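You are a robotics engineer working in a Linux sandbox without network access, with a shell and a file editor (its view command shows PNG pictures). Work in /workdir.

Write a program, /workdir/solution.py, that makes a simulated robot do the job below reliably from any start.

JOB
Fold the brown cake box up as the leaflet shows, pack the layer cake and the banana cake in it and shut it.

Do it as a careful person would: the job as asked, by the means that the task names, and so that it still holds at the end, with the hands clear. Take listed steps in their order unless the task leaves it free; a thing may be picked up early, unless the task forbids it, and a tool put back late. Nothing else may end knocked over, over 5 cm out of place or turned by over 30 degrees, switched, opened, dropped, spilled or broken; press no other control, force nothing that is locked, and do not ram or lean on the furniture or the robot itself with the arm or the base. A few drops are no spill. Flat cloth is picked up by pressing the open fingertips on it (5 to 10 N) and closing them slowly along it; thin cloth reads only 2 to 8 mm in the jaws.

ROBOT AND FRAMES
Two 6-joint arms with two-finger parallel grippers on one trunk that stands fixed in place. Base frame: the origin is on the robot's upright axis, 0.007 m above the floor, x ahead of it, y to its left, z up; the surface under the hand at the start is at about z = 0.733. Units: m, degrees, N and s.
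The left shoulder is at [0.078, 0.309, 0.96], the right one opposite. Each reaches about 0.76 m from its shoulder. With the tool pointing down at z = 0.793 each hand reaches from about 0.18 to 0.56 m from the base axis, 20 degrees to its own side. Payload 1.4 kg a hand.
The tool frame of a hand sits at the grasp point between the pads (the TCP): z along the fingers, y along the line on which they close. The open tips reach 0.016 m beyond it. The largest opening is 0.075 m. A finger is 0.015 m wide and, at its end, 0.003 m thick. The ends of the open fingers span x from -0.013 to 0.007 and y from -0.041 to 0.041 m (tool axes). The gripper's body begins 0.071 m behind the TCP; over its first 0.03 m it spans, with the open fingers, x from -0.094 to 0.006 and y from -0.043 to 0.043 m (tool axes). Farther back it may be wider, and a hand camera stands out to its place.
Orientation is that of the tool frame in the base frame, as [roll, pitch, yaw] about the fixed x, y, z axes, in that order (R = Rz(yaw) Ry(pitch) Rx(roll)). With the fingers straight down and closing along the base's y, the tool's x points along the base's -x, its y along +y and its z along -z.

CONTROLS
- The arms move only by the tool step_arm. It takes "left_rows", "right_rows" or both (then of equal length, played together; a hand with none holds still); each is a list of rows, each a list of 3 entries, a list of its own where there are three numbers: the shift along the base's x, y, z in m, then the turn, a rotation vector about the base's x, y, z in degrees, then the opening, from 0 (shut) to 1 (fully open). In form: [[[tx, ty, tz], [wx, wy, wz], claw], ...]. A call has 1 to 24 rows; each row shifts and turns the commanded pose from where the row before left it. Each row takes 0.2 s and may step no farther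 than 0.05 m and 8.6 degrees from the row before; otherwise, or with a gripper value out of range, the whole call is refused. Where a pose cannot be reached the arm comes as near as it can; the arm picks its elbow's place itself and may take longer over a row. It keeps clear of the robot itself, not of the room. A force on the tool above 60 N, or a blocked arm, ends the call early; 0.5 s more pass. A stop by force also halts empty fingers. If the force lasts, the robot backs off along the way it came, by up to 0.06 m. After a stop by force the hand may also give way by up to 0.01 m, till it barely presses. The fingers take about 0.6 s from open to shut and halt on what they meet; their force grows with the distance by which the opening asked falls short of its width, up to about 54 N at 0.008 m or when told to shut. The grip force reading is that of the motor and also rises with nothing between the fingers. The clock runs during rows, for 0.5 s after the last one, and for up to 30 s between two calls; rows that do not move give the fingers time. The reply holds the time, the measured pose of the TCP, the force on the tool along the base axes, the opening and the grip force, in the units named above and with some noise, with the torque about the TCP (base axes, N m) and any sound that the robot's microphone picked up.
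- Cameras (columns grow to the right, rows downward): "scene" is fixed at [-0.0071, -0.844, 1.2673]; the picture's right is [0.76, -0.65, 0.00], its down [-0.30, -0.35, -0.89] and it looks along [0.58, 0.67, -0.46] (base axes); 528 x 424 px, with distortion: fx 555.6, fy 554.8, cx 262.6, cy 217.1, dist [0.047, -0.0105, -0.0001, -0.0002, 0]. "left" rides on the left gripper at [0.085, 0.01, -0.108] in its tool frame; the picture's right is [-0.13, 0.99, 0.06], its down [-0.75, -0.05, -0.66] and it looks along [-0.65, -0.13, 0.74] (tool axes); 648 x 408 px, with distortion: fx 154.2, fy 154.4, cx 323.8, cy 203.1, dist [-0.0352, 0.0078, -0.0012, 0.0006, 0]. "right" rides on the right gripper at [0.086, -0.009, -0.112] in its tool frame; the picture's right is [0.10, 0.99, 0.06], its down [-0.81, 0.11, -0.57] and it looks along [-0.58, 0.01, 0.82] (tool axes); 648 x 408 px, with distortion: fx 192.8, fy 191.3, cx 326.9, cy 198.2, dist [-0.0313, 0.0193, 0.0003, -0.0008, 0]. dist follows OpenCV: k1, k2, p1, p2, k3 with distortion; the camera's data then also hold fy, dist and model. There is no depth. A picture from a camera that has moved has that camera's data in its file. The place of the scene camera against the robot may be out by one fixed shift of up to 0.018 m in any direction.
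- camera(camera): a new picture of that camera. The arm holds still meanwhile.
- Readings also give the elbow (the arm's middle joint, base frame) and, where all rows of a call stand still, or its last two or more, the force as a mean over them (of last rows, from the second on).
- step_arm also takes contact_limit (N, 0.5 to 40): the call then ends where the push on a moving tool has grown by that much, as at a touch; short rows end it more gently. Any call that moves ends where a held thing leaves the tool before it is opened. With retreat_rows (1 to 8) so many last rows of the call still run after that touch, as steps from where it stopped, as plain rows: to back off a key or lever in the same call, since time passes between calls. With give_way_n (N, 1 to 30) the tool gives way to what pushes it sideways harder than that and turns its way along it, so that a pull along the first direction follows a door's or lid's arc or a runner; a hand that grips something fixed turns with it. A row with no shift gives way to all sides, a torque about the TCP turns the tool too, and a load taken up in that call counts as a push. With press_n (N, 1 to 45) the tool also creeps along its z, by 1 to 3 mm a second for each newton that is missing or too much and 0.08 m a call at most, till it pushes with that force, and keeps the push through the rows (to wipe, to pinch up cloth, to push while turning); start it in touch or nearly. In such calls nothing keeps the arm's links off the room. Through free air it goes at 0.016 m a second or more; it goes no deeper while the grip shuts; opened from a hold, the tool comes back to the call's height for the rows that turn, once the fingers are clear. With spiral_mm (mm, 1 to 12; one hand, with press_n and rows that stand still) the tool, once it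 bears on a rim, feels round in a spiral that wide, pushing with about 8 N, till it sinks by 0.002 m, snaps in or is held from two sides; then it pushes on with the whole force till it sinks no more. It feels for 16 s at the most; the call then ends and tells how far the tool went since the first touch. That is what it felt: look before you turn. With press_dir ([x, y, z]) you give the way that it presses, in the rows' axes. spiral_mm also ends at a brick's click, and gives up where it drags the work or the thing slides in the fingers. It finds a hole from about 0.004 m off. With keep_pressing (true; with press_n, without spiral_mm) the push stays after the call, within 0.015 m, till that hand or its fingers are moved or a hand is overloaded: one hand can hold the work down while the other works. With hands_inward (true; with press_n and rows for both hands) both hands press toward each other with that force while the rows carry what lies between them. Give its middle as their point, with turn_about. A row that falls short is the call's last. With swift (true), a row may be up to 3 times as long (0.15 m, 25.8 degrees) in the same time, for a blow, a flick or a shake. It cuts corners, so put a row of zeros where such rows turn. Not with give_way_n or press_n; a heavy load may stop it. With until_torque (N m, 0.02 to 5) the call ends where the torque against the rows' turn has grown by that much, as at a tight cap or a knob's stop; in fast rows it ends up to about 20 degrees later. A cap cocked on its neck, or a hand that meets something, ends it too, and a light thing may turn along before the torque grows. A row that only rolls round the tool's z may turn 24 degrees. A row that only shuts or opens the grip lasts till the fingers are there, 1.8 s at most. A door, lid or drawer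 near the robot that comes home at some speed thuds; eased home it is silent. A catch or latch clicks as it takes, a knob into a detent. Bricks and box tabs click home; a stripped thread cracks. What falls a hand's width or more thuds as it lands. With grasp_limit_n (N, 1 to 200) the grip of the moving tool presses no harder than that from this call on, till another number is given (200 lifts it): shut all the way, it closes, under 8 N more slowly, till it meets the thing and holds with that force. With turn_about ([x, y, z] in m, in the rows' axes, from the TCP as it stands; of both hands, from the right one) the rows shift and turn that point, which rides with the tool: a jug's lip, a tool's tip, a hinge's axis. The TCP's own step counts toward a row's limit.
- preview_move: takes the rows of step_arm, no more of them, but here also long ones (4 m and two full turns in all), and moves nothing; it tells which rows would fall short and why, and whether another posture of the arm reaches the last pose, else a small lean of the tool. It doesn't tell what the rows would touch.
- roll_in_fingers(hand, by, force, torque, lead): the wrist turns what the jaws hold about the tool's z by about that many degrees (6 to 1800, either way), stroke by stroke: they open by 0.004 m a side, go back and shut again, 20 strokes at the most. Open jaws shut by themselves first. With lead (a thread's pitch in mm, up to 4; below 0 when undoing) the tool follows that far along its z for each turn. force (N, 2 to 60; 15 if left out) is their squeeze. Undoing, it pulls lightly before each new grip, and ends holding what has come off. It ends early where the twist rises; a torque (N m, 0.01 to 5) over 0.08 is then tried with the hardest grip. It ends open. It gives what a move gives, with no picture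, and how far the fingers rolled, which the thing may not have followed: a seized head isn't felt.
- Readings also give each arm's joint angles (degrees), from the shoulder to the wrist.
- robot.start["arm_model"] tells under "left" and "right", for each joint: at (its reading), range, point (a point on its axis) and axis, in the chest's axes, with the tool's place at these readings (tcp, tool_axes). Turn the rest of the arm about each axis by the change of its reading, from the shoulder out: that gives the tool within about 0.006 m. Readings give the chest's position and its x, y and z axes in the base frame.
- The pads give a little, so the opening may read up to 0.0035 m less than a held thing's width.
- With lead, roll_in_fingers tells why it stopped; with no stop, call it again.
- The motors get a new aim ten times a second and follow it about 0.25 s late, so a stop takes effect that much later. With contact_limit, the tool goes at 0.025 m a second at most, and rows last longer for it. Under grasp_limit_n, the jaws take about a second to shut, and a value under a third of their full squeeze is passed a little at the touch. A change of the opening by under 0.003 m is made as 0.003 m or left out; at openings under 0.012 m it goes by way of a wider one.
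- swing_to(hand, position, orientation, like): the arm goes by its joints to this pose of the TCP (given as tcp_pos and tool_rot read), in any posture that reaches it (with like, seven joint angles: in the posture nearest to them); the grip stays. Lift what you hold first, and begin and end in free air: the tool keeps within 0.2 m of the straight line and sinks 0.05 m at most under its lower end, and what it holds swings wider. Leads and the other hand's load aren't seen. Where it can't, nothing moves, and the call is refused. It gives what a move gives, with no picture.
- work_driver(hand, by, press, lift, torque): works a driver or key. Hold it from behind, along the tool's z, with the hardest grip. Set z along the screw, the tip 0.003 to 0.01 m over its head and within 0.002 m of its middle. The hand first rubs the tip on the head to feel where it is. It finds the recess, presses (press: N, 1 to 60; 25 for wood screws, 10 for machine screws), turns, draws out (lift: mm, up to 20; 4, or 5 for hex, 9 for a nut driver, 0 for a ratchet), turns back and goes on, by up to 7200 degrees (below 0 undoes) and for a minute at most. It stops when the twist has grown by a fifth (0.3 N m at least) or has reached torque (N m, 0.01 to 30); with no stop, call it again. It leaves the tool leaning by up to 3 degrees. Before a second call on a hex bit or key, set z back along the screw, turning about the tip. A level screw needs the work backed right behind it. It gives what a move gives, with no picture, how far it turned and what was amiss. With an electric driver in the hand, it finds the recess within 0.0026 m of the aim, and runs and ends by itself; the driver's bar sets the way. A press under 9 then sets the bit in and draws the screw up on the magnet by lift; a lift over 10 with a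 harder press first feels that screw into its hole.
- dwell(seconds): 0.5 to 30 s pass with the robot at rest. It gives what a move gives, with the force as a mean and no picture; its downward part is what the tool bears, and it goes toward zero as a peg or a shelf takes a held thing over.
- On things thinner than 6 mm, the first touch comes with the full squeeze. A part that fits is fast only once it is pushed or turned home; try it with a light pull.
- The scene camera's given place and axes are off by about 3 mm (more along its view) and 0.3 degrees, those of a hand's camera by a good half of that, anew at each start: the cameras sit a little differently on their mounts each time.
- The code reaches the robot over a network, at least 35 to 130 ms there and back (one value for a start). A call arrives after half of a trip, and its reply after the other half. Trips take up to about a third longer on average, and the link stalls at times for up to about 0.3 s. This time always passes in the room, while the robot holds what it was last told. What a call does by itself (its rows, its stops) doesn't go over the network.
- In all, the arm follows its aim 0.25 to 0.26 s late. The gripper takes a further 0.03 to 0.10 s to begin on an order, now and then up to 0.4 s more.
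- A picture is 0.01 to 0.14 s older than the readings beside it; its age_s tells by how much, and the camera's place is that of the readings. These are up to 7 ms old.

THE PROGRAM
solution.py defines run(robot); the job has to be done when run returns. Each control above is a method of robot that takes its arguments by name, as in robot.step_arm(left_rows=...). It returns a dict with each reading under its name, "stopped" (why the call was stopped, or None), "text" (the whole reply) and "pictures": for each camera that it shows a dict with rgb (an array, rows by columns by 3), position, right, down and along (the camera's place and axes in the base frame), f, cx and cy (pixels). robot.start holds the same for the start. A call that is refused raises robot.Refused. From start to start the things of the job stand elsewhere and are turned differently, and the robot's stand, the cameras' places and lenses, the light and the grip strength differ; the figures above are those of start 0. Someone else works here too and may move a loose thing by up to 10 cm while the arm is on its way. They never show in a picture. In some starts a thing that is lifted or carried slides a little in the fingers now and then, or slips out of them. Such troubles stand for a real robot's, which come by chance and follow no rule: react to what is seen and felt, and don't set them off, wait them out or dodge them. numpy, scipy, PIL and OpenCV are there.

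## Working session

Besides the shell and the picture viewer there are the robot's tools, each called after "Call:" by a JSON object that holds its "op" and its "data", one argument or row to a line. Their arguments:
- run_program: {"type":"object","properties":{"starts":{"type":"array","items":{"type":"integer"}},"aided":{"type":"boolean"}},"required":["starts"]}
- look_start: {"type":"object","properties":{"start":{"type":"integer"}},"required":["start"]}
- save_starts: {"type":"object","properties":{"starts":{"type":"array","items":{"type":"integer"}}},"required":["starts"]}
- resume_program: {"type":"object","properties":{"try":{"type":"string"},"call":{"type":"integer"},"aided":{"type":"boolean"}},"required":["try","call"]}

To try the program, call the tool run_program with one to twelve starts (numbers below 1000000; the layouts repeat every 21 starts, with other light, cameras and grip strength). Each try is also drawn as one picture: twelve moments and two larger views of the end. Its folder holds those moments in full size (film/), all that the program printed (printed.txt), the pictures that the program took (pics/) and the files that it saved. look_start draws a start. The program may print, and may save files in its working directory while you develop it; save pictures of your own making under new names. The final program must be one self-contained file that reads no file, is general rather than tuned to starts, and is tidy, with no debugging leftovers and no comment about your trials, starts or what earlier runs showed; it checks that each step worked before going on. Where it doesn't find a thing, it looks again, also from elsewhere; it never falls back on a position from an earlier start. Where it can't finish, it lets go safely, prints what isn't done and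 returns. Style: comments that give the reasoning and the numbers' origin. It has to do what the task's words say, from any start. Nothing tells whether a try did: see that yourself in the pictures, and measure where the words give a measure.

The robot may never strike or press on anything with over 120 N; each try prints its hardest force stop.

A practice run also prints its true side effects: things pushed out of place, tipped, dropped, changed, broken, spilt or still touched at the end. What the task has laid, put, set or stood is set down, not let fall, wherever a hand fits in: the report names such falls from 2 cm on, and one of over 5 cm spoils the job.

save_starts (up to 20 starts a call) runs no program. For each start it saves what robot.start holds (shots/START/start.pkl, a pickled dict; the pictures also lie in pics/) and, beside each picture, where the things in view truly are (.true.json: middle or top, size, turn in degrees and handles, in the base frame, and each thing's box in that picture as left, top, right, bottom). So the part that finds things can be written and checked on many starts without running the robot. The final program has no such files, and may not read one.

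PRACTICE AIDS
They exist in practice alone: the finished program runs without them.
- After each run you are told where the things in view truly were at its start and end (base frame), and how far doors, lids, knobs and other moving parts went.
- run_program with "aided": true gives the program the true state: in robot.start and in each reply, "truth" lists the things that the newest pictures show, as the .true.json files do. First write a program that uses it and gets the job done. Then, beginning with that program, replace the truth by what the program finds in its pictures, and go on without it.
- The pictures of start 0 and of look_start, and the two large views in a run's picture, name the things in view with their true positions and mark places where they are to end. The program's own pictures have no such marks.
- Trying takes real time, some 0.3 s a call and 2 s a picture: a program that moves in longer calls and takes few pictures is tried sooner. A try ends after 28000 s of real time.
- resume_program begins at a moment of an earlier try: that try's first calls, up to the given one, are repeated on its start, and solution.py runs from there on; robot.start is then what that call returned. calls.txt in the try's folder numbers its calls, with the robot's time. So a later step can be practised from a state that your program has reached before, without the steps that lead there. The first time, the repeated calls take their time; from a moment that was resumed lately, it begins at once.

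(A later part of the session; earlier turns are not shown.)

```bash
cd /workdir && wc -l src/* && cat src/a_geometry.py src/b_arms.py src/c_blank.py
```

```text
  107 src/a_geometry.py
  102 src/b_arms.py
   71 src/c_blank.py
  394 src/d_vision.py
  250 src/e_rig.py
  324 src/f_fold.py
  155 src/g_cakes.py
  162 src/h_lid.py
   34 src/i_run.py
 1599 total
"""Folds the cake box, packs the layer cake and the banana cake in it and shuts it.

The blank is the measuring rod: fitting its outline to pictures gives the errors of the arms and cameras, and from
then on the box's place and the angle of every crease. Each step is planned from that state and checked against it.

Units are mm, degrees, N and s. The box's frame has its origin in the middle of the base's card, u pointing away from
the robot ("near" to "far"), v from the back wall to the front wall, and z up.
"""
import itertools
import re
from contextlib import contextmanager, suppress

import cv2
import numpy as np
from scipy.spatial.transform import Rotation

EX, EY, EZ = np.eye(3)
NONE = np.zeros(3)


class Failed(Exception):
    """A step did not work, and the program has no further way of mending it."""


# ---------------------------------------------------------------- geometry

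def sind(degrees):
    return np.sin(np.radians(degrees))


def cosd(degrees):
    return np.cos(np.radians(degrees))


def bearing(x, y):
    return np.degrees(np.arctan2(y, x))


def norm(v):
    return np.linalg.norm(v, axis=-1)


def unit(v):
    v = np.asarray(v, float)
    return v / (norm(v)[..., None] + 1e-12)


def rot(axis, degrees):
    return cv2.Rodrigues(unit(axis) * np.radians(degrees))[0]


def turn_between(A, B):
    """The rotation vector that takes pose A's axes to pose B's."""
    return np.degrees(Rotation.from_matrix(B[:3, :3] @ A[:3, :3].T).as_rotvec())


def pose(R, p=NONE):
    T = np.eye(4)
    T[:3, :3], T[:3, 3] = R, p
    return T


def shift(x, y, z):
    return pose(np.eye(3), (x, y, z))


def twist(x):
    """A small move from three shifts and three turns."""
    return pose(cv2.Rodrigues(np.radians(x[3:6]))[0], x[:3])


def lying(x, y, z, yaw):
    return pose(rot(EZ, yaw), (x, y, z))


def inv(T):
    return pose(T[:3, :3].T, -T[:3, :3].T @ T[:3, 3])


def apply(T, points):
    return np.asarray(points, float) @ T[:3, :3].T + T[:3, 3]


def blend(A, B, t):
    w = turn_between(A, B)
    return pose(rot(w, t * norm(w)) @ A[:3, :3], A[:3, 3] + t * (B[:3, 3] - A[:3, 3]))


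def corners(xs, ys, zs):
    return np.array([(x, y, z) for x in xs for y in ys for z in zs], float)


def climb(score, x, steps, finest):
    """Maximises a score by trying each number up and down, halving the steps down to `finest`."""
    x, steps, best = np.array(x, float), np.array(steps, float), score(x)
    for _ in range(40):
        before = best
        for i in np.flatnonzero(steps >= finest):
            for way in (1, -1):
                y = x.copy()
                y[i] += way * steps[i]
                if (value := score(y)) > best:
                    x, best = y, value
                    break
        if best == before:
            steps /= 2
    return x


# ---------------------------------------------------------------- the arms

# Link lengths and joint ranges are those of robot.start["arm_model"], the ranges less 2 degrees.
SIDE = {"left": 1, "right": -1}
SHOULDER_OUT, UPPER, FORE, FORE_UP, WRIST = 20, 264, 245, 60, 74
TOOL = np.array([44, 0, 166.3])
LOW = np.array([-148.0, -88, 14, -88, -88, -118])
HIGH = np.array([148.0, 118, 175, 88, 88, 118])
TIP = np.array([0, 0, 16.0])  # the fingers' ends in the tool's frame
JAWS = 75.0
DOWN = np.diag([-1.0, 1, -1])


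def foot(hand):
    return np.array([60.0, 300 * SIDE[hand], 960])


def read_joints(hand, reply):
    """The six real joints among the seven readings, with the mirroring of the right arm undone."""
    q, s = reply[hand + "_joint angles"], -SIDE[hand]
    return np.array([s * q[0], q[1], q[3], q[4], s * (q[5] - 90), s * q[6]])


def read_pose(hand, reply):
    R = Rotation.from_euler("xyz", reply[hand + "_tool_rot"], degrees=True).as_matrix()
    return pose(R, 1000 * np.array(reply[hand + "_tcp_pos"]))


def chain(hand, q):
    """The tool's pose, and a point and the direction of each joint's axis."""
    R1 = rot(EZ, q[0])
    R2 = R1 @ rot(EY, q[1])
    R3 = R2 @ rot(EY, q[2])
    R4 = R3 @ rot(EY, q[3])
    R5 = R4 @ rot(EX, q[4])
    R6 = R5 @ rot(EZ, q[5])
    p1 = foot(hand)
    p2 = p1 + R1[:, 0] * SHOULDER_OUT
    p3 = p2 + R2[:, 2] * UPPER
    p4 = p3 + R3[:, 2] * FORE - R3[:, 0] * FORE_UP
    p5 = p4 + R4[:, 2] * WRIST
    axes = np.array([EZ, R1[:, 1], R1[:, 1], R1[:, 1], R4[:, 0], R5[:, 2]])
    return pose(R6, p5 + R6 @ TOOL), np.array([p1, p2, p3, p4, p5, p5]), axes


def solve(hand, T):
    """The joint angles for a tool pose, with the elbow up and the wrist unflipped."""
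    R = T[:3, :3]
    w = T[:3, 3] - R @ TOOL - foot(hand)
    q1 = bearing(w[0], w[1])
    M = rot(EZ, -q1) @ R
    pitch = bearing(M[2, 2], M[0, 2]) % 360
    r = np.hypot(w[0], w[1]) - SHOULDER_OUT - WRIST * sind(pitch)
    z = w[2] - WRIST * cosd(pitch)
    fore = np.hypot(FORE, FORE_UP)
    bend = np.degrees(np.arccos(np.clip((r * r + z * z - UPPER ** 2 - fore ** 2) / (2 * UPPER * fore), -1, 1)))
    q2 = bearing(z, r) - bearing(UPPER + fore * cosd(bend), fore * sind(bend))
    q3 = bend + bearing(FORE, FORE_UP)
    return np.array([q1, q2, q3, pitch - q2 - q3, -np.degrees(np.arcsin(np.clip(M[1, 2], -1, 1))), bearing(M[1, 1], M[1, 0])])


def room(q):
    """Degrees left to the nearest joint stop. A nearly straight elbow counts as a stop, as it no longer steers well."""
    return min((q - LOW).min(), (HIGH - q).min(), (q[2] - 25) / 2)


def aim(z, y):
    """Tool axes with the fingers along z, closing as nearly along y as that allows."""
    z = unit(z)
    y = unit(y - np.dot(y, z) * z)
    return np.column_stack([np.cross(y, z), y, z])


def placed(R, point, at=TIP):
    """The tool pose that puts the tool's point `at` on `point`."""
    return pose(R, point - R @ at)


def fingertip(way, gap, up=0):
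    """The inner face of one finger (way +1 or -1 along the tool's y), `up` from its end."""
    return TIP + (0, way * gap / 2, -up)


def hand_shapes(gap):
    """The gripper as convex lumps in the tool's frame: the task's figures, and the taper that the hand's camera shows."""
    finger = np.vstack([corners((-7, 6), (0, 3), [16]), corners([-45], (0, 10), [-28]), corners((-94, 7), (0, 20), (-52, -71))])
    fingers = [(finger + (0, gap / 2, 0)) * (1, way, 1) for way in (1, -1)]
    return fingers + [corners((-94, 8), (-45, 45), (-60, -90)), corners((-75, -13), (-30, 30), (-90, -200))]


CAMERA_LUMP = np.vstack([corners((72, 104), (-24, 24), (-100, -136)), corners([-20], (-6, 6), (-112, -128))])


def arm_shapes(hand, q):
    """The links as convex lumps in the base frame."""
    _, (_, shoulder, elbow, wrist, knuckle, _), axes = chain(hand, q)
    up = -FORE_UP * (rot(EZ, q[0]) @ rot(EY, q[1] + q[2]))[:, 0]
    ball = unit(corners(*[(-1, 0, 1)] * 3))
    links = [(shoulder, elbow, 50), (elbow, elbow + up, 52), (elbow + up, wrist, 38), (wrist, knuckle, 58)]
    return [np.vstack([a + radius * ball, b + radius * ball]) for a, b, radius in links]


# ---------------------------------------------------------------- the blank

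CARD = 3.0
# Where the creases lie on the blank, as measured on pictures of it.
HALF_U, HALF_V, WALL = 91.4, 81.5, 53.0
EAR_V, TOP_V, INNER_V, FLAP_V, WING_U = 78.3, 134.5, 141.3, -287.2, 87.0
LID_V = -TOP_V


def build_blank():
    """Each panel as (parent, a point of its crease, the crease's axis, outline), lying flat. Folding up is positive."""
    def both(*half):
        return [*half] + [(-u, v) for u, v in reversed(half)]
    panels = {
        "base": (None, (0, 0), EX, both((HALF_U, -HALF_V), (HALF_U, HALF_V))),
        "front": ("base", (0, HALF_V), EX, both((92.7, HALF_V), (92.7, TOP_V))),
        "top": ("front", (0, TOP_V), EX, both((89.3, TOP_V), (89.3, INNER_V))),
        "inner": ("top", (0, INNER_V), EX, both((89, INNER_V), (86.3, 193.2), (67.5, 193.2), (66, 196), (35.5, 196), (34, 193.2))),
        "back": ("base", (0, -HALF_V), -EX, both((92.7, LID_V), (92.7, -HALF_V))),
        "lid": ("back", (0, LID_V), -EX, both((WING_U, FLAP_V), (WING_U, LID_V))),
        "flap": ("lid", (0, FLAP_V), -EX, both((71, -333), (83, FLAP_V))),
    }
    side = [(HALF_U, -EAR_V), (144.8, -EAR_V), (144.8, EAR_V), (HALF_U, EAR_V)]
    ear = [(95, EAR_V), (142.5, EAR_V), (142.5, 119), (133.3, 139.3), (95, 139.3)]
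    wing = [(WING_U, -283), (132.2, -264.5), (132.2, -191.5), (120.5, -168.5), (105.5, -150.5), (WING_U, -139.7)]
    for s, end in ((-1, "near "), (1, "far ")):
        panels[end + "side"] = ("base", (s * HALF_U, 0), -s * EY, [(s * u, v) for u, v in side][::s])
        panels[end + "front ear"] = (end + "side", (0, EAR_V), EX, [(s * u, v) for u, v in ear][::s])
        panels[end + "back ear"] = (end + "side", (0, -EAR_V), -EX, [(s * u, -v) for u, v in ear][::-s])
        panels[end + "wing"] = ("lid", (s * WING_U, 0), -s * EY, [(s * u, v) for u, v in wing][::s])
    return {name: (parent, np.array([*at, 0]), axis, np.array([(u, v, 0) for u, v in outline]))
            for name, (parent, at, axis, outline) in panels.items()}


def edge_marks(outline, spacing=5):
    """Points along an anticlockwise outline, and the outward direction at each."""
    points, outward = [], []
    for a, b in zip(outline, np.roll(outline, -1, 0)):
        n = int(norm(b - a) / spacing)
        points += [a + (b - a) * (i + 0.5) / n for i in range(n)]
        outward += [np.cross(unit(b - a), EZ)] * n
    return np.array(points), np.array(outward)


def finer(outline, spacing=30):
    """The outline with enough corners added to follow a wide lens's distortion."""
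    return np.vstack([np.linspace(a, b, 1 + int(norm(b - a) / spacing), endpoint=False)
                      for a, b in zip(outline, np.roll(outline, -1, 0))])


PANELS = build_blank()
CREASES = list(PANELS)[1:]
MARKS = {name: edge_marks(panel[3]) for name, panel in PANELS.items()}
RIMS = {name: finer(panel[3]) for name, panel in PANELS.items()}


def panel_frames(angles):
    """For each panel, the move from its flat place to its folded one, in the box's frame."""
    frames = {"base": np.eye(4)}
    for name in CREASES:
        parent, at, axis, _ = PANELS[name]
        R = rot(axis, angles.get(name, 0.0))
        frames[name] = frames[parent] @ pose(R, at - R @ at)
    return frames


def outside(name, u, v, gap=0, **angles):
    """Where the blank's point (u, v) of a panel gets to when folded, taken `gap` off the box's outer face."""
    return apply(panel_frames(angles)[name], (u, v, -CARD / 2 - gap))
```

```bash
cd /workdir && cat src/d_vision.py
```

```text
# ---------------------------------------------------------------- seeing the box

# Colours are log(red/green) and log(blue/green), counted from the grey table's, which takes out light and colour cast.
BROWN = np.array([0.14, -0.20])
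# How far across the model's outline each round of a fit looks (px). An uncalibrated hand is off by up to 25 px.
NARROW, WIDE = (8, 6, 4, 3, 3), (25, 25, 16, 10, 6, 4, 3, 3)
# A picture's own slack in degrees a joint: small for the camera that the work goes by, larger for those that only help.
STEADY, LOOSE = 0.15, 0.4
FITS = 0.62  # the share of the outline that a fit must find; a wrong fit can match about half


def sample(image, px):
    px = px.astype(np.float32)
    return cv2.remap(image, px[..., 0], px[..., 1], cv2.INTER_LINEAR, borderMode=cv2.BORDER_REPLICATE)


def grow(mask, pixels):
    return cv2.dilate(mask, np.ones((2 * pixels + 1,) * 2, np.uint8))


def likeness(hue, colour):
    """0 to 1: whether a hue lies in the colour's direction from grey, and at least half as far. Shade deepens it."""
    along = hue @ colour / (colour @ colour)
    across = hue @ (colour[1], -colour[0]) / (colour @ colour)
    return (np.clip(0.5 + (along - 0.55) / 0.3, 0, 1) / (1 + (across / (0.2 + 0.3 * np.abs(along))) ** 6)).astype(np.float32)


class View:
    """One picture, with its lens and the robot's readings at that moment."""

    def __init__(self, name, picture, reply):
        self.name, self.lens, self.reply = name, picture, reply
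        self.q = {hand: read_joints(hand, reply) for hand in SIDE}
        U, _, V = np.linalg.svd(np.column_stack([picture["right"], picture["down"], picture["along"]]))
        self.read = pose(U @ V, 1000 * np.array(picture["position"]))
        self.rgb = cv2.GaussianBlur(np.asarray(picture["rgb"], np.float32), (0, 0), 0.7)
        self.shape = self.rgb.shape[:2]
        self.hue = np.log((self.rgb[..., [0, 2]] + 8) / (self.rgb[..., [1]] + 8))
        self.slack = np.zeros(6)
        self.clear = self.card = self.votes = None

    def project(self, P):
        """Pixels of points in the camera's frame."""
        lens = self.lens
        z = np.maximum(P[..., 2], 2.0)
        x, y = P[..., 0] / z, P[..., 1] / z
        k1, k2, p1, p2, k3 = lens.get("dist", np.zeros(5))
        # The lens's polynomial holds only as far out as the picture's corners.
        r2 = np.minimum(x * x + y * y, 1.2 * (lens["cx"] ** 2 + lens["cy"] ** 2) / lens["f"] ** 2)
        g = 1 + r2 * (k1 + r2 * (k2 + r2 * k3)) + 2 * np.clip(p1 * y + p2 * x, -0.01, 0.01)
        return np.stack([lens["cx"] + lens["f"] * (x * g + p2 * r2), lens["cy"] + lens.get("fy", lens["f"]) * (y * g + p1 * r2)], -1)

    def shows(self, P):
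        """Which points in the camera's frame are in the picture and not behind the robot."""
        return (norm(P[..., :2]) < 2.3 * (P[..., 2] - 10)) & (sample(self.clear, np.atleast_3d(self.project(P).T).T) > 0.99).reshape(P.shape[:-1])

    def paint(self, outlines, scale=1.0, convex=False):
        """The mask that these outlines, in the camera's frame, cover."""
        mask = np.zeros([int(n * scale) for n in self.shape], np.uint8)
        px = np.int32(16 * ((self.project(np.vstack(outlines)) + 0.5) * scale - 0.5))
        for part in np.split(px, np.cumsum([len(outline) for outline in outlines])[:-1]):
            if len(part) > 2:
                cv2.fillPoly(mask, [cv2.convexHull(part) if convex else part], 1, shift=4)
        return mask

    def balance(self, region, percent=60):
        """Counts hues from the table's, taken as the least brown part of a region."""
        hue = self.hue[(region > 0) & (self.clear > 0)]
        if len(hue) > 50:
            warmth = hue[:, 0] - hue[:, 1]
            self.hue = self.hue - np.median(hue[warmth <= np.percentile(warmth, percent)], 0)
        clipped = self.rgb[..., 0] > 248  # where red is overexposed, blue alone has to tell brown from grey
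        self.hue[clipped, 0] = np.maximum(self.hue[clipped, 0], self.hue[clipped, 1] * BROWN[0] / BROWN[1])

    def mark_card(self, region):
        """Marks the card, learning its shade in this picture from the brown pixels of a region."""
        hue = self.hue[(region > 0) & (self.clear > 0)]
        hue = hue[likeness(hue, 0.7 * BROWN) > 0.5]
        shade = np.median(hue, 0) if len(hue) > 200 else BROWN
        self.card = likeness(self.hue, shade * min(1, 0.27 / norm(shade)))
        self.votes = cv2.resize((2 * self.card - 1) * self.clear, (self.shape[1] // 2, self.shape[0] // 2), interpolation=cv2.INTER_AREA)


class Belief:
    """A Kalman filter over the errors of the arms and cameras, the box's place and the angles of its creases.

    Each arm has six joint offsets, a move of its foot, a move of its camera and four sags that go with the posture.
    Each picture may besides be off by a little slack of its own, for what that model leaves out.
    """
    ARM = {"left": slice(0, 22), "right": slice(22, 44)}
    SCENE, PLACE, FOLDS = slice(44, 50), slice(50, 54), slice(54, 54 + len(CREASES))
    # The task's figures: joints of 2 to 6 degrees in all, camera mounts of 2 to 3 mm, a scene shift of up to 18 mm.
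    SIGMA = np.array(2 * ([2, 2, 2, 2.5, 2.5, 2.5] + [5, 5, 5, 1, 1, 1] + [2, 2, 3.5, 0.2, 0.2, 0.2] + [0.5, 0.5, 0.7, 0.4])
                     + [10, 10, 10, 0.3, 0.3, 0.3] + [20, 20, 12, 3] + [0.01] * len(CREASES))

    def __init__(self, x=0 * SIGMA, cov=np.diag(SIGMA ** 2)):
        self.x, self.cov = x.copy(), cov.copy()

    @property
    def place(self):
        """The box's x, y, z and yaw."""
        return self.x[self.PLACE]

    @property
    def box(self):
        return lying(*self.place)

    @property
    def folds(self):
        return dict(zip(CREASES, self.x[self.FOLDS]))

    def doubt(self, i, sigma):
        self.cov[i], self.cov[:, i] = 0, 0
        self.cov[i, i] = sigma ** 2

    def expect(self, crease, angle, sigma):
        """Tells the filter what a crease should now measure; an angle of None leaves it as it was."""
        i = self.FOLDS.start + CREASES.index(crease)
        self.x[i] = self.x[i] if angle is None else angle
        self.doubt(i, sigma)

    def jostled(self, sigma):
        """This belief, given that the box may have slid by about so much."""
        belief = Belief(self.x, self.cov)
        for i, s in ((0, sigma), (1, sigma), (3, sigma / 3)):
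            belief.doubt(self.PLACE.start + i, s)
        return belief

    def freeze(self):
        """Ends the calibration, so that no later misfit can spoil it."""
        for i in (*range(self.PLACE.start), self.PLACE.start + 2):
            self.doubt(i, 1e-3)

    def correction(self, hand, q, x=None, slack=0.0):
        """The move from where the hand is read to where it is."""
        e = (self.x if x is None else x)[self.ARM[hand]]
        lean = sind([q[1], q[1] + q[2], q[1] + q[2] + q[3], q[4]])
        at = shift(*foot(hand))
        bent = chain(hand, q + e[:6] + np.r_[0, e[18:] * lean, 0] + slack)[0]
        return at @ twist(e[6:12]) @ inv(at) @ bent @ inv(chain(hand, q)[0])

    def camera(self, view, x=None, slack=None):
        x = self.x if x is None else x
        slack = view.slack if slack is None else slack
        if view.name == "scene":
            return view.read @ twist(x[self.SCENE] + slack * [8, 8, 8, 0.3, 0.3, 0.3])
        return self.correction(view.name, view.q[view.name], x, slack) @ view.read @ twist(x[self.ARM[view.name]][12:18])

    def camera_slopes(self, view):
        """How points in the camera's frame shift and turn with each state and with the picture's slack."""
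        n = len(self.x)
        part = self.ARM.get(view.name, self.SCENE)
        C, slopes = self.camera(view), np.zeros((6, n + 6))
        for i in [*range(part.start, part.stop), *range(n, n + 6)]:
            y = np.r_[self.x, view.slack]
            y[i] += 0.01
            D = inv(self.camera(view, y[:n], y[n:])) @ C
            slopes[:, i] = np.r_[D[:3, 3], D[2, 1], D[0, 2], D[1, 0]] / 0.01
        return slopes

    def frames(self, x):
        B = lying(*x[self.PLACE])
        return {name: B @ F for name, F in panel_frames(dict(zip(CREASES, x[self.FOLDS]))).items()}

    @staticmethod
    def silhouette(view, T, frames, scale=1.0):
        return view.paint([apply(T @ frames[name], RIMS[name]) for name in PANELS], scale)

    def mask_robot(self, view):
        T, lumps = inv(self.camera(view)), []
        for hand in SIDE:
            to_camera = T @ self.correction(hand, view.q[hand])
            shapes = hand_shapes(1000 * view.reply[hand + "_grip_width"]) + [CAMERA_LUMP] * (hand != view.name)
            lumps += [apply(to_camera @ read_pose(hand, view.reply), shape) for shape in shapes]
            if hand != view.name:
                lumps += [apply(to_camera, shape) for shape in arm_shapes(hand, view.q[hand])]
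        hidden = view.paint([lump[lump[:, 2] > 25] for lump in lumps], convex=True)
        hidden[[0, -1]], hidden[:, [0, -1]] = 1, 1
        view.clear = np.float32(1 - grow(hidden, 3))

    def prepare(self, view):
        view.slack = np.zeros(6)
        self.mask_robot(view)
        box = self.silhouette(view, inv(self.camera(view)), self.frames(self.x))
        view.balance(grow(box, 40) - grow(box, 8))
        view.mark_card(box)
        return view

    def search(self, views):
        """A rough fit: moves whatever is doubtful about the box until its silhouette covers the most card."""
        cameras = [inv(self.camera(view)) for view in views]
        sigma = np.sqrt(np.diag(self.cov))

        def score(x):
            frames = self.frames(x)
            votes = sum((view.votes * self.silhouette(view, T, frames, 0.5)).sum() for view, T in zip(views, cameras))
            return votes - 8 * (((x - self.x) / sigma) ** 2).sum()

        x, steps = self.x.copy(), np.where(sigma > 2.5, sigma, 0)
        steps[:self.PLACE.start], steps[self.PLACE.start + 2] = 0, 0
        for i in range(self.FOLDS.start, self.FOLDS.stop):
            if sigma[i] >= 15:
                x[i] = max(range(0, 121, 6), key=lambda angle: score(np.r_[x[:i], angle, x[i + 1:]]))
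                steps[i] = 12
        return climb(score, x, steps, 0.8)

    def outline(self, view, T, frames):
        """The model's edge points that border on the background: panel, place, pixel and outward normal of each."""
        eye, parts = inv(T)[:3, 3], []
        for k, (name, F) in enumerate(frames.items()):
            P, out = apply(F, MARKS[name][0]), MARKS[name][1] @ F[:3, :3].T
            # A cut edge is bright enough to count as card only where it faces up; else the visible face's end shows.
            lit = (((eye - P) * out).sum(1) > 0) & (out[:, 2] > 0.3)
            face = np.sign((eye - P) @ F[:3, 2]) * np.where(lit, -1, 1)
            parts.append((np.full(len(P), k), P + np.outer(face * CARD / 2, F[:3, 2]), out, np.cross(F[:3, 2], out)))
        panel, P, out, along = (np.concatenate(part) for part in zip(*parts))
        px = view.project(apply(T, P))
        normal = unit(view.project(apply(T, P + along)) - px) @ [[0, -1], [1, 0]]
        spread = (normal * (view.project(apply(T, P + out)) - px)).sum(1)
        normal *= np.sign(spread)[:, None]
        beyond = px[:, None] + np.array([1.5, 3, 6])[:, None] * normal[:, None]
        keep = view.shows(apply(T, P)) & ~sample(self.silhouette(view, T, frames), beyond).any(1) & (np.abs(spread) > 0.08)
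        return panel[keep], P[keep], px[keep], normal[keep]

    def edges(self, view, slopes, x, reach):
        """Looks across the model's outline for the card's edge. Gives the misses (px), their slopes and the number sought."""
        C, frames = self.camera(view, x), self.frames(x)
        panel, P, px, normal = self.outline(view, inv(C), frames)
        if len(P) == 0:
            return np.zeros(0), np.zeros((0, len(x) + 6)), 0
        offsets = np.arange(-reach - 3, reach + 3.1, 0.5)
        lines = px[:, None] + offsets[:, None] * normal[:, None]
        card, colour = sample(view.card, lines), sample(view.rgb, lines)
        step = card[:, 1:-11] * (1 - card[:, 11:-1]) * sample(view.clear, lines)[:, 6:-6]
        contrast = norm(colour[:, 5:-7] - colour[:, 7:-5])
        i = np.arange(len(P))
        j = np.clip((step * contrast ** (0.3 if reach > 6 else 1)).argmax(1), 1, step.shape[1] - 2)
        a, b, c = contrast[i, j - 1], contrast[i, j], contrast[i, j + 1]
        miss = offsets[6 + j] + 0.5 * np.clip(0.5 * (a - c) / np.minimum(a - 2 * b + c, -1e-3), -1, 1)

        seen = apply(inv(C), P)
        G = np.stack([((view.project(seen + 0.01 * e) - px) * normal).sum(1) / 0.01 for e in np.eye(3)], 1)
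        J = np.hstack([G, np.cross(seen, G)]) @ slopes
        G = G @ C[:3, :3].T
        J[:, self.PLACE] = np.c_[G, np.radians(np.cross(P - x[self.PLACE][:3], G)[:, 2])]
        for k, name in enumerate(frames):
            while name != "base":
                parent, at, axis, _ = PANELS[name]
                lever = np.cross(frames[name][:3, :3] @ axis, P[panel == k] - apply(frames[name], at))
                J[panel == k, self.FOLDS.start + CREASES.index(name)] = np.radians((lever * G[panel == k]).sum(1))
                name = parent
        found = step[i, j] > 0.3
        return miss[found], J[found], len(P)

    def fitted(self, views, reaches=NARROW):
        """The belief that these pictures lead to, and for each the share of the outline that was found in place."""
        n, x = len(self.x), self.search([self.prepare(view) for view in views])
        slopes = [self.camera_slopes(view) for view in views]
        prior = np.diag(np.r_[np.zeros(n), np.repeat([STEADY] + [LOOSE] * (len(views) - 1), 6) ** -2.0])
        prior[:n, :n] = np.linalg.inv(self.cov)
        y = np.r_[x - self.x, np.zeros(6 * len(views))]
        for reach in reaches:
            misses, rows, sought = zip(*[self.edges(view, slope, x, reach) for view, slope in zip(views, slopes)])
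            J = np.vstack([np.c_[row[:, :n], np.kron(own, row[:, n:])] for row, own in zip(rows, np.eye(len(views)))])
            r = np.concatenate(misses) + J @ y
            for turn in range(6):  # wrong edges are weighed down step by step
                weight = (1 + ((r - J @ y) / max(0.8, reach / (1.5 + turn))) ** 2) ** -2 / max(1.0, reach / 4) ** 2
                information = J.T @ (J * weight[:, None]) + prior
                y = np.linalg.solve(information, J.T @ (weight * r))
            x = self.x + y[:n]
            for view, slack in zip(views, y[n:].reshape(-1, 6)):
                view.slack = slack
        hits = np.split(np.abs(r - J @ y) < 1.5, np.cumsum([len(miss) for miss in misses])[:-1])
        return Belief(x, np.linalg.inv(information)[:n, :n]), [hit.sum() / max(count, 50) for hit, count in zip(hits, sought)]


# The part of the table that the arms can reach, as a grid for views from above. The task gives the height, to 1 cm.
CELL, TABLE_Z = 5, 737.0
GRID = np.mgrid[100:850:CELL, -750:650:CELL, 0:1][..., 0].transpose(1, 2, 0).astype(float)
TABLE_MIDDLE = finer(corners((380, 680), (-550, 330), [TABLE_Z])[[0, 1, 3, 2]])


def from_above(belief, view, image, z):
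    """An image of the view laid onto the grid at height z, and where the view sees the grid."""
    P = apply(inv(belief.camera(view)), GRID + z * EZ)
    return sample(image, view.project(P)), view.shows(P)


def slide(votes, outlines, ring, allowed):
    """Slides and turns a flat shape over a map of votes. Gives the best distinct places as (score, x, y, yaw)."""
    half, found = int(max(norm(outline).max() for outline in outlines) / CELL) + ring + 1, []
    for yaw in range(-180, 180, 4):
        stencil = np.zeros((2 * half + 1,) * 2, np.uint8)
        for outline in outlines:
            cv2.fillPoly(stencil, [np.int32(16 * ((outline @ rot(EZ, yaw).T)[:, 1::-1] / CELL + half))], 1, shift=4)
        kernel = np.float32(2.0 * stencil - grow(stencil, ring)) / stencil.sum()
        match = np.where(allowed, cv2.filter2D(np.float32(votes), -1, kernel, borderType=cv2.BORDER_CONSTANT), -np.inf)
        found.append((match.max(), *GRID[np.unravel_index(match.argmax(), match.shape)][:2], yaw))
    best = []
    for place in sorted(found, reverse=True):
        if all(np.abs(np.subtract(place, other)[1:] / (30, 30, 10)).max() > 1 for other in best):
            best.append(place)
    return best[:4]


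def find_blank(views):
    """A first belief, from pictures of the flat blank; None if no two cameras agree on it."""
    votes, belief = 0, Belief()
    for view in views:
        belief.mask_robot(view)
        region = view.paint([apply(inv(belief.camera(view)), TABLE_MIDDLE)])
        view.balance(region, 35)
        view.mark_card(region)
        card, seen = from_above(belief, view, view.card, TABLE_Z)
        votes = votes + (2 * card - 1) * seen * (2 if view.name == "scene" else 1)
    best, most = None, 1.4
    for _, x, y, yaw in slide(votes, list(RIMS.values()), 5, (np.abs(GRID[..., :2] - (480, -50)) < (170, 420)).all(-1)):
        belief, total = Belief(), 0
        belief.place[:] = x, y, TABLE_Z, yaw
        for view in views:
            fit, (share,) = belief.fitted([view], WIDE)
            if share > FITS:
                belief, total = fit, total + share
        if total > most:
            best, most = belief, total
    return best


# ---------------------------------------------------------------- seeing the cakes

CAKES = ("layer cake", "banana cake")
CAKE_SIZE = np.array([124, 46, 31.5])  # of both, as measured on pictures; the fit allows for some percent more or less


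class Cake:
    """A cake as a block that lies at x, y, z (its underside) and yaw."""

    def __init__(self, name, x, y, z, yaw, percent=100):
        self.name, self.numbers = name, np.array([x, y, z, yaw, percent], float)
        self.frame, self.size = lying(x, y, z, yaw), CAKE_SIZE * percent / 100

    def rim(self, level=1, margin=0):
        """Its outline in the base frame, at the underside (0) or the top (1)."""
        x, y = self.size[:2] / 2 + margin
        return apply(self.frame, finer(corners((-x, x), (-y, y), [level * self.size[2]])[[0, 1, 3, 2]]))

    def patch(self, view, T, margin=0):
        """The pixels that have its colour: the layer cake has a green top on white sides, the banana cake is brown all over."""
        levels = (0.9, 1) if self.name == "layer cake" else (0.1, 1)
        return view.paint([apply(T, np.vstack([self.rim(level, margin) for level in levels]))], convex=True)


def cake_votes(name, view):
    """1 where a pixel has the cake's colour, -1 where it has the ground's. The line is drawn at a third of its depth of hue."""
    red, blue = view.hue[..., 0], view.hue[..., 1]
    depth = np.minimum(-red - 0.09, -red - blue - 0.12) if name == "layer cake" else np.minimum(red - blue - 0.18, red)
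    return np.float32(np.clip(depth / 0.04, -1, 1) * view.clear)


def fit_cake(belief, views, cake, steps=(10, 10, 0, 8, 3), beside_box=True):
    """The cake moved to where the pictures show it, and how well it stands out there (up to 1)."""
    cameras, votes = [inv(belief.camera(view)) for view in views], []
    for view, T in zip(views, cameras):
        belief.mask_robot(view)
        if beside_box:
            view.clear *= 1 - grow(belief.silhouette(view, T, belief.frames(belief.x)), 2)
        view.balance(cake.patch(view, T, 50) - cake.patch(view, T, 15), 100)
        votes.append(cake_votes(cake.name, view))

    def total(images, numbers, margin=0):
        patches = [Cake(cake.name, *numbers).patch(view, T, margin) for view, T in zip(views, cameras)]
        return sum(image[patch > 0].sum() for image, patch in zip(images, patches))

    found = climb(lambda numbers: total(votes, numbers) * (1 - ((numbers[4] - 100) / 30) ** 2), cake.numbers, steps, 0.4)
    clear = [view.clear for view in views]
    inside = total(votes, found) / max(total(clear, found), 150)
    around = (total(votes, found, 12) - total(votes, found)) / max(total(clear, found, 12) - total(clear, found), 100)
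    return Cake(cake.name, *found), min(inside, -around)


def find_cake(belief, views, name):
    """The cake on the table, from pictures that overlook it; None if they don't show it."""
    table, votes = belief.place[2] - CARD / 2, 0
    for view in views:
        T = inv(belief.camera(view))
        belief.mask_robot(view)
        view.clear *= 1 - grow(belief.silhouette(view, T, belief.frames(belief.x)), 2)
        view.balance(view.paint([apply(T, TABLE_MIDDLE)]), 100)
        votes = votes + np.multiply(*from_above(belief, view, cake_votes(name, view), table + CAKE_SIZE[2]))
    places = slide(votes, [Cake(name, 0, 0, 0, 0).rim()], 3, (np.abs(GRID[..., :2] - (550, 100)) < (250, 500)).all(-1))
    cake, quality = max((fit_cake(belief, views, Cake(name, x, y, table, yaw)) for _, x, y, yaw in places), key=lambda fit: fit[1])
    return cake if quality > 0.5 else None
```

```bash
cd /workdir && cat src/e_rig.py
```

```text
# ---------------------------------------------------------------- moving

# The joints are springs, so a push is made by ordering a hand beyond its goal. All three figures come from comparing
# orders, readings and pictures under load.
STIFFNESS = np.array([80e3, 80e3, 80e3, 10e3, 10e3, 10e3])  # N mm a radian
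FRICTION = np.array([0.08, 0.27, 0.14, 0.13, 0.13, 0.13])  # degrees by which a joint comes to rest behind its order
FLEX = 0.15  # the links give by this share of the joints' give, unseen by the motors
CLEAR = 75  # travelling height of a hand's lowest point; the walls stand 55 high


class Upset(Failed):
    """A move was stopped or missed its hold. The step may be tried again after a new look."""


def tries(count, what):
    """Numbers the tries at something, and gives up after the last."""
    yield from range(count)
    raise Failed(what)


@contextmanager
def attempt(*hands):
    """Frees the hands if the moves within are upset."""
    try:
        yield
    except Upset:
        for hand in hands:
            hand.let_go()


class Hand:
    """One arm, steered by where its tool truly is and by the push that it should exert at its point of contact."""

    def __init__(self, rig, name):
        self.rig, self.name = rig, name
        self.command = self.goal = read_pose(name, rig.reply)
        self.gap, self.push, self.contact = JAWS, NONE, TIP
        self.ordered, self.lead = read_joints(name, rig.reply), np.zeros(6)

    @property
    def width(self):
        return 1000 * self.rig.reply[self.name + "_grip_width"]

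    @property
    def tool(self):
        q = read_joints(self.name, self.rig.reply)
        return self.rig.belief.correction(self.name, q, slack=-FLEX * self.give(q, self.push)) @ read_pose(self.name, self.rig.reply)

    @property
    def miss(self):
        return apply(self.goal, self.contact) - apply(self.tool, self.contact)

    def levers(self, q):
        """How far the point of contact moves for a radian of each joint."""
        T, points, axes = chain(self.name, q)
        return np.cross(axes, apply(T, self.contact) - points)

    def give(self, q, push):
        return np.degrees(self.levers(q) @ push / STIFFNESS)

    def needed(self, limit):
        """The push that would take up most of what a loaded fingertip now misses its goal by."""
        J = self.levers(read_joints(self.name, self.rig.reply))
        push = self.push + 0.8 * np.linalg.solve(J.T @ (J / STIFFNESS[:, None]) + 0.7 * np.eye(3), self.miss)
        return push * min(1, limit / (norm(push) + 1e-9))

    def joints_for(self, T):
        q = solve(self.name, T)
        for _ in range(2):
            q = solve(self.name, inv(self.rig.belief.correction(self.name, q)) @ T)
        return q

    def room(self, *poses):
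        return min(room(self.joints_for(T)) for T in poses)

    def way_round(self, poses_for):
        """The jaws are alike, so each grip can be made two ways round (1 or -1). Gives the one that suits the joints."""
        return max((1, -1), key=lambda way: self.room(*poses_for(way)))

    def order(self, T, push):
        q = self.joints_for(T)
        if (q != np.clip(q, LOW, HIGH)).any():  # at a joint's stop the tilt gives way, not the fingertip's place
            tilted = chain(self.name, np.clip(q, LOW, HIGH))[0][:3, :3]
            q = solve(self.name, placed(tilted, apply(chain(self.name, q)[0], self.contact), self.contact))
        q = q + self.give(q, push)
        self.lead, self.ordered = np.clip(self.lead + 2 * (q - self.ordered), -FRICTION, FRICTION), q
        return chain(self.name, np.clip(q + self.lead, LOW, HIGH))[0]

    def rebase(self):
        """In free air, takes the measured pose for the ordered one, which cancels the arm's sag."""
        self.command = chain(self.name, solve(self.name, read_pose(self.name, self.rig.reply)) + self.lead)[0]

    def move(self, path=None, gap=None, push=None, speed=150, **options):
        """Goes through poses, openings and pushes. Each is a list of waypoints, one value, or None to keep it."""
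        legs = max(len(value) if isinstance(value, list) else 1 for value in (path, gap, push))
        lists = [value if isinstance(value, list) else [now if value is None else value] * legs
                 for value, now in ((path, self.goal), (gap, self.gap), (push, self.push))]
        steps = []
        for T, opening, force in zip(*lists):
            rows = max(1, norm((T - self.goal)[:3, 3]) / (0.2 * speed), norm(force - self.push) / 2.5,
                       norm(turn_between(self.goal, T)) / min(7.5, 0.08 * speed))
            steps += [(blend(self.goal, T, t), self.gap + t * (opening - self.gap), self.push + t * (force - self.push))
                      for t in np.linspace(0, 1, int(np.ceil(rows)) + 1)[1:]]
            self.goal, self.gap, self.push = T, opening, force
        self.play(steps, options)

    def rows_for(self, steps):
        """As many of the steps as fit in a call, as rows, and the step that each row belongs to."""
        rows, owners = [], []
        for i, (T, gap, push) in enumerate(steps):
            order = self.order(T, push)
            stride, turn = (order - self.command)[:3, 3], turn_between(self.command, order)
            parts = 1 + int(max(norm(stride) / 49, norm(turn) / 8.5))
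            if len(rows) + parts > 24:
                break
            rows += [[(stride / parts / 1000).tolist(), (turn / parts).tolist(), float(np.clip(gap / JAWS, 0, 1))]] * parts
            owners += [i] * parts
            self.command = order
        return rows, owners

    def play(self, steps, options):
        overloads = 0
        while steps:
            rows, owners = self.rows_for(steps)
            self.rig.take(self.rig.robot.step_arm(**{self.name + "_rows": rows}, **options))
            reply, done = self.rig.reply, owners[-1] + 1
            if reply["stopped"]:
                # A stop drops the orders of both hands, so the other one has to take up its push again.
                for hand in self.rig.hands:
                    hand.command = read_pose(hand.name, reply)
                other = self.rig.other(self)
                if other.push.any() and "left the tool" in reply["stopped"]:
                    other.move()
                # A card that turns in the jaws counts as having left them, which is harmless. One overload is
                # met with less push, as the joints' friction counts toward the limit.
                if "left the tool" not in reply["stopped"]:
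                    overloads += 1
                    if overloads > 1 or not self.push.any():
                        raise Upset(f"the {self.name} hand was stopped")
                    steps, self.push = [(T, gap, 0.7 * push) for T, gap, push in steps], 0.7 * self.push
                row = re.search(r"row (\d+)", reply["stopped"])
                done = owners[min(int(row[1]), len(owners)) - 1 if row else -1]
            short = re.search(r"short by ([\d.]+) m", reply["text"])
            if short and float(short[1]) > 0.015:
                raise Upset(f"the {self.name} hand fell short")
            steps = steps[done:]

    def settle(self, within=1.0):
        """Repeats the order till the hand, in free air, is where it should be."""
        for _ in range(3):
            if norm(self.miss) > within:
                self.rebase()
                self.move()

    def raised(self, T, height):
        """The pose lifted until the whole hand is at least so high above the table."""
        lowest = apply(T, np.vstack(hand_shapes(JAWS) + [CAMERA_LUMP]))[:, 2].min()
        return shift(0, 0, max(0, self.rig.belief.place[2] + height - lowest)) @ T

    def travel(self, T, gap=None, height=CLEAR):
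        """Goes up, across and down, each in a call of its own so that no corner is cut."""
        if self.push.any():
            self.move(push=NONE)
        self.contact = TIP
        A, B = self.raised(self.goal, height), self.raised(T, height)
        if A[2, 3] > self.goal[2, 3] + 1:
            self.move(A)
        self.rebase()
        # Across by the joints, so that the wrist turns the way that its stops allow.
        a, b = solve(self.name, A), solve(self.name, B)
        way = [self.raised(chain(self.name, q)[0], height) for q in np.linspace(a, b, int(np.abs(b - a).max() / 20) + 2)[1:-1]]
        self.move(way + [B], gap, speed=200)
        if B[2, 3] > T[2, 3]:
            self.settle(3)
            self.move(T, speed=120)

    def overlook(self, point, R, height=120):
        """Opens the hand above a point, or as near as the arm gets, so that its camera sees what lies around it."""
        T = pose(R, (*point[:2], self.rig.belief.place[2] + height))
        easy = unit((point - foot(self.name)) * (1, 1, 0)) * 330 + foot(self.name)
        poses = [shift(*(easy - point)[:2] * t, 0) @ T for t in np.linspace(0, 1, 21)]
        self.travel(next((P for P in poses if self.room(P) > 3), poses[-1]), JAWS)

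    def facing(self, point):
        """Tool axes with the fingers down and the camera looking along the arm toward a point."""
        return rot(EZ, bearing(*(point - foot(self.name))[:2])) @ DOWN

    def rest(self, height=CLEAR):
        """Stands aside, with the camera turned toward the work."""
        side = SIDE[self.name]
        self.travel(pose(rot(EZ, -30 * side) @ DOWN, (320, 380 * side - 40, self.rig.belief.place[2] + 170)), JAWS, height)

    def let_go(self):
        """Drops all push, opens a little and draws the fingers back, from wherever the hand has got to."""
        self.goal, self.push = self.tool, NONE
        self.move(gap=min(JAWS, self.width + 14), grasp_limit_n=200)
        self.move(shift(0, 0, 15) @ self.goal @ shift(0, 0, -35), speed=80)


class Rig:
    """The robot, its latest readings and the belief about the scene."""

    def __init__(self, robot):
        self.robot, self.reply, self.belief, self.heard = robot, robot.start, Belief(), ""
        self.belief.place[2] = TABLE_Z
        self.cakes, self.views = {}, []
        self.hands = self.left, self.right = Hand(self, "left"), Hand(self, "right")

    def other(self, hand):
        return self.right if hand is self.left else self.left

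    def take(self, reply):
        self.reply = reply
        self.heard += str(reply.get("heard") or "")

    def dwell(self, seconds):
        self.take(self.robot.dwell(seconds=seconds))

    def view(self, name):
        return View(name, self.robot.camera(camera=name)["pictures"][name], self.reply)

    def at(self, fingers, closing, point, at=TIP):
        """The tool pose with its point `at` on a point of the box; the two directions are in the box's frame too."""
        return self.belief.box @ placed(aim(fingers, closing), np.asarray(point, float), at)

    def track(self, views):
        """Fits the box to pictures, the first of which must agree. Failing that, allows for its having been moved."""
        moved = self.belief
        for attempt in range(3):
            if attempt == 2:
                moved = Belief(self.belief.x, self.belief.cov)
                moved.place[:] = self.belief.jostled(50).fitted(views, WIDE)[0].place
            fit, shares = moved.jostled(10).fitted(views[:1] if attempt == 1 else views)
            if shares[0] > FITS:
                self.belief = fit
                return True
        return False

    def look(self, hand, u=0, v=0, R=None):
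        """Measures the box from above its point (u, v), or else from elsewhere. Gives the creases' angles."""
        for du, dv, height in ((0, 0, 120), (0, 0, 190), (-50, 60, 170), (30, -60, 150)):
            point = apply(self.belief.box, (u + du, v + dv, 0))
            hand.overlook(point, hand.facing(point) if R is None else R, height)
            self.views = [self.view(hand.name), self.view("scene")]
            if self.track(self.views):
                return self.belief.folds
            R = None
        raise Failed("the box does not look as it should")
```

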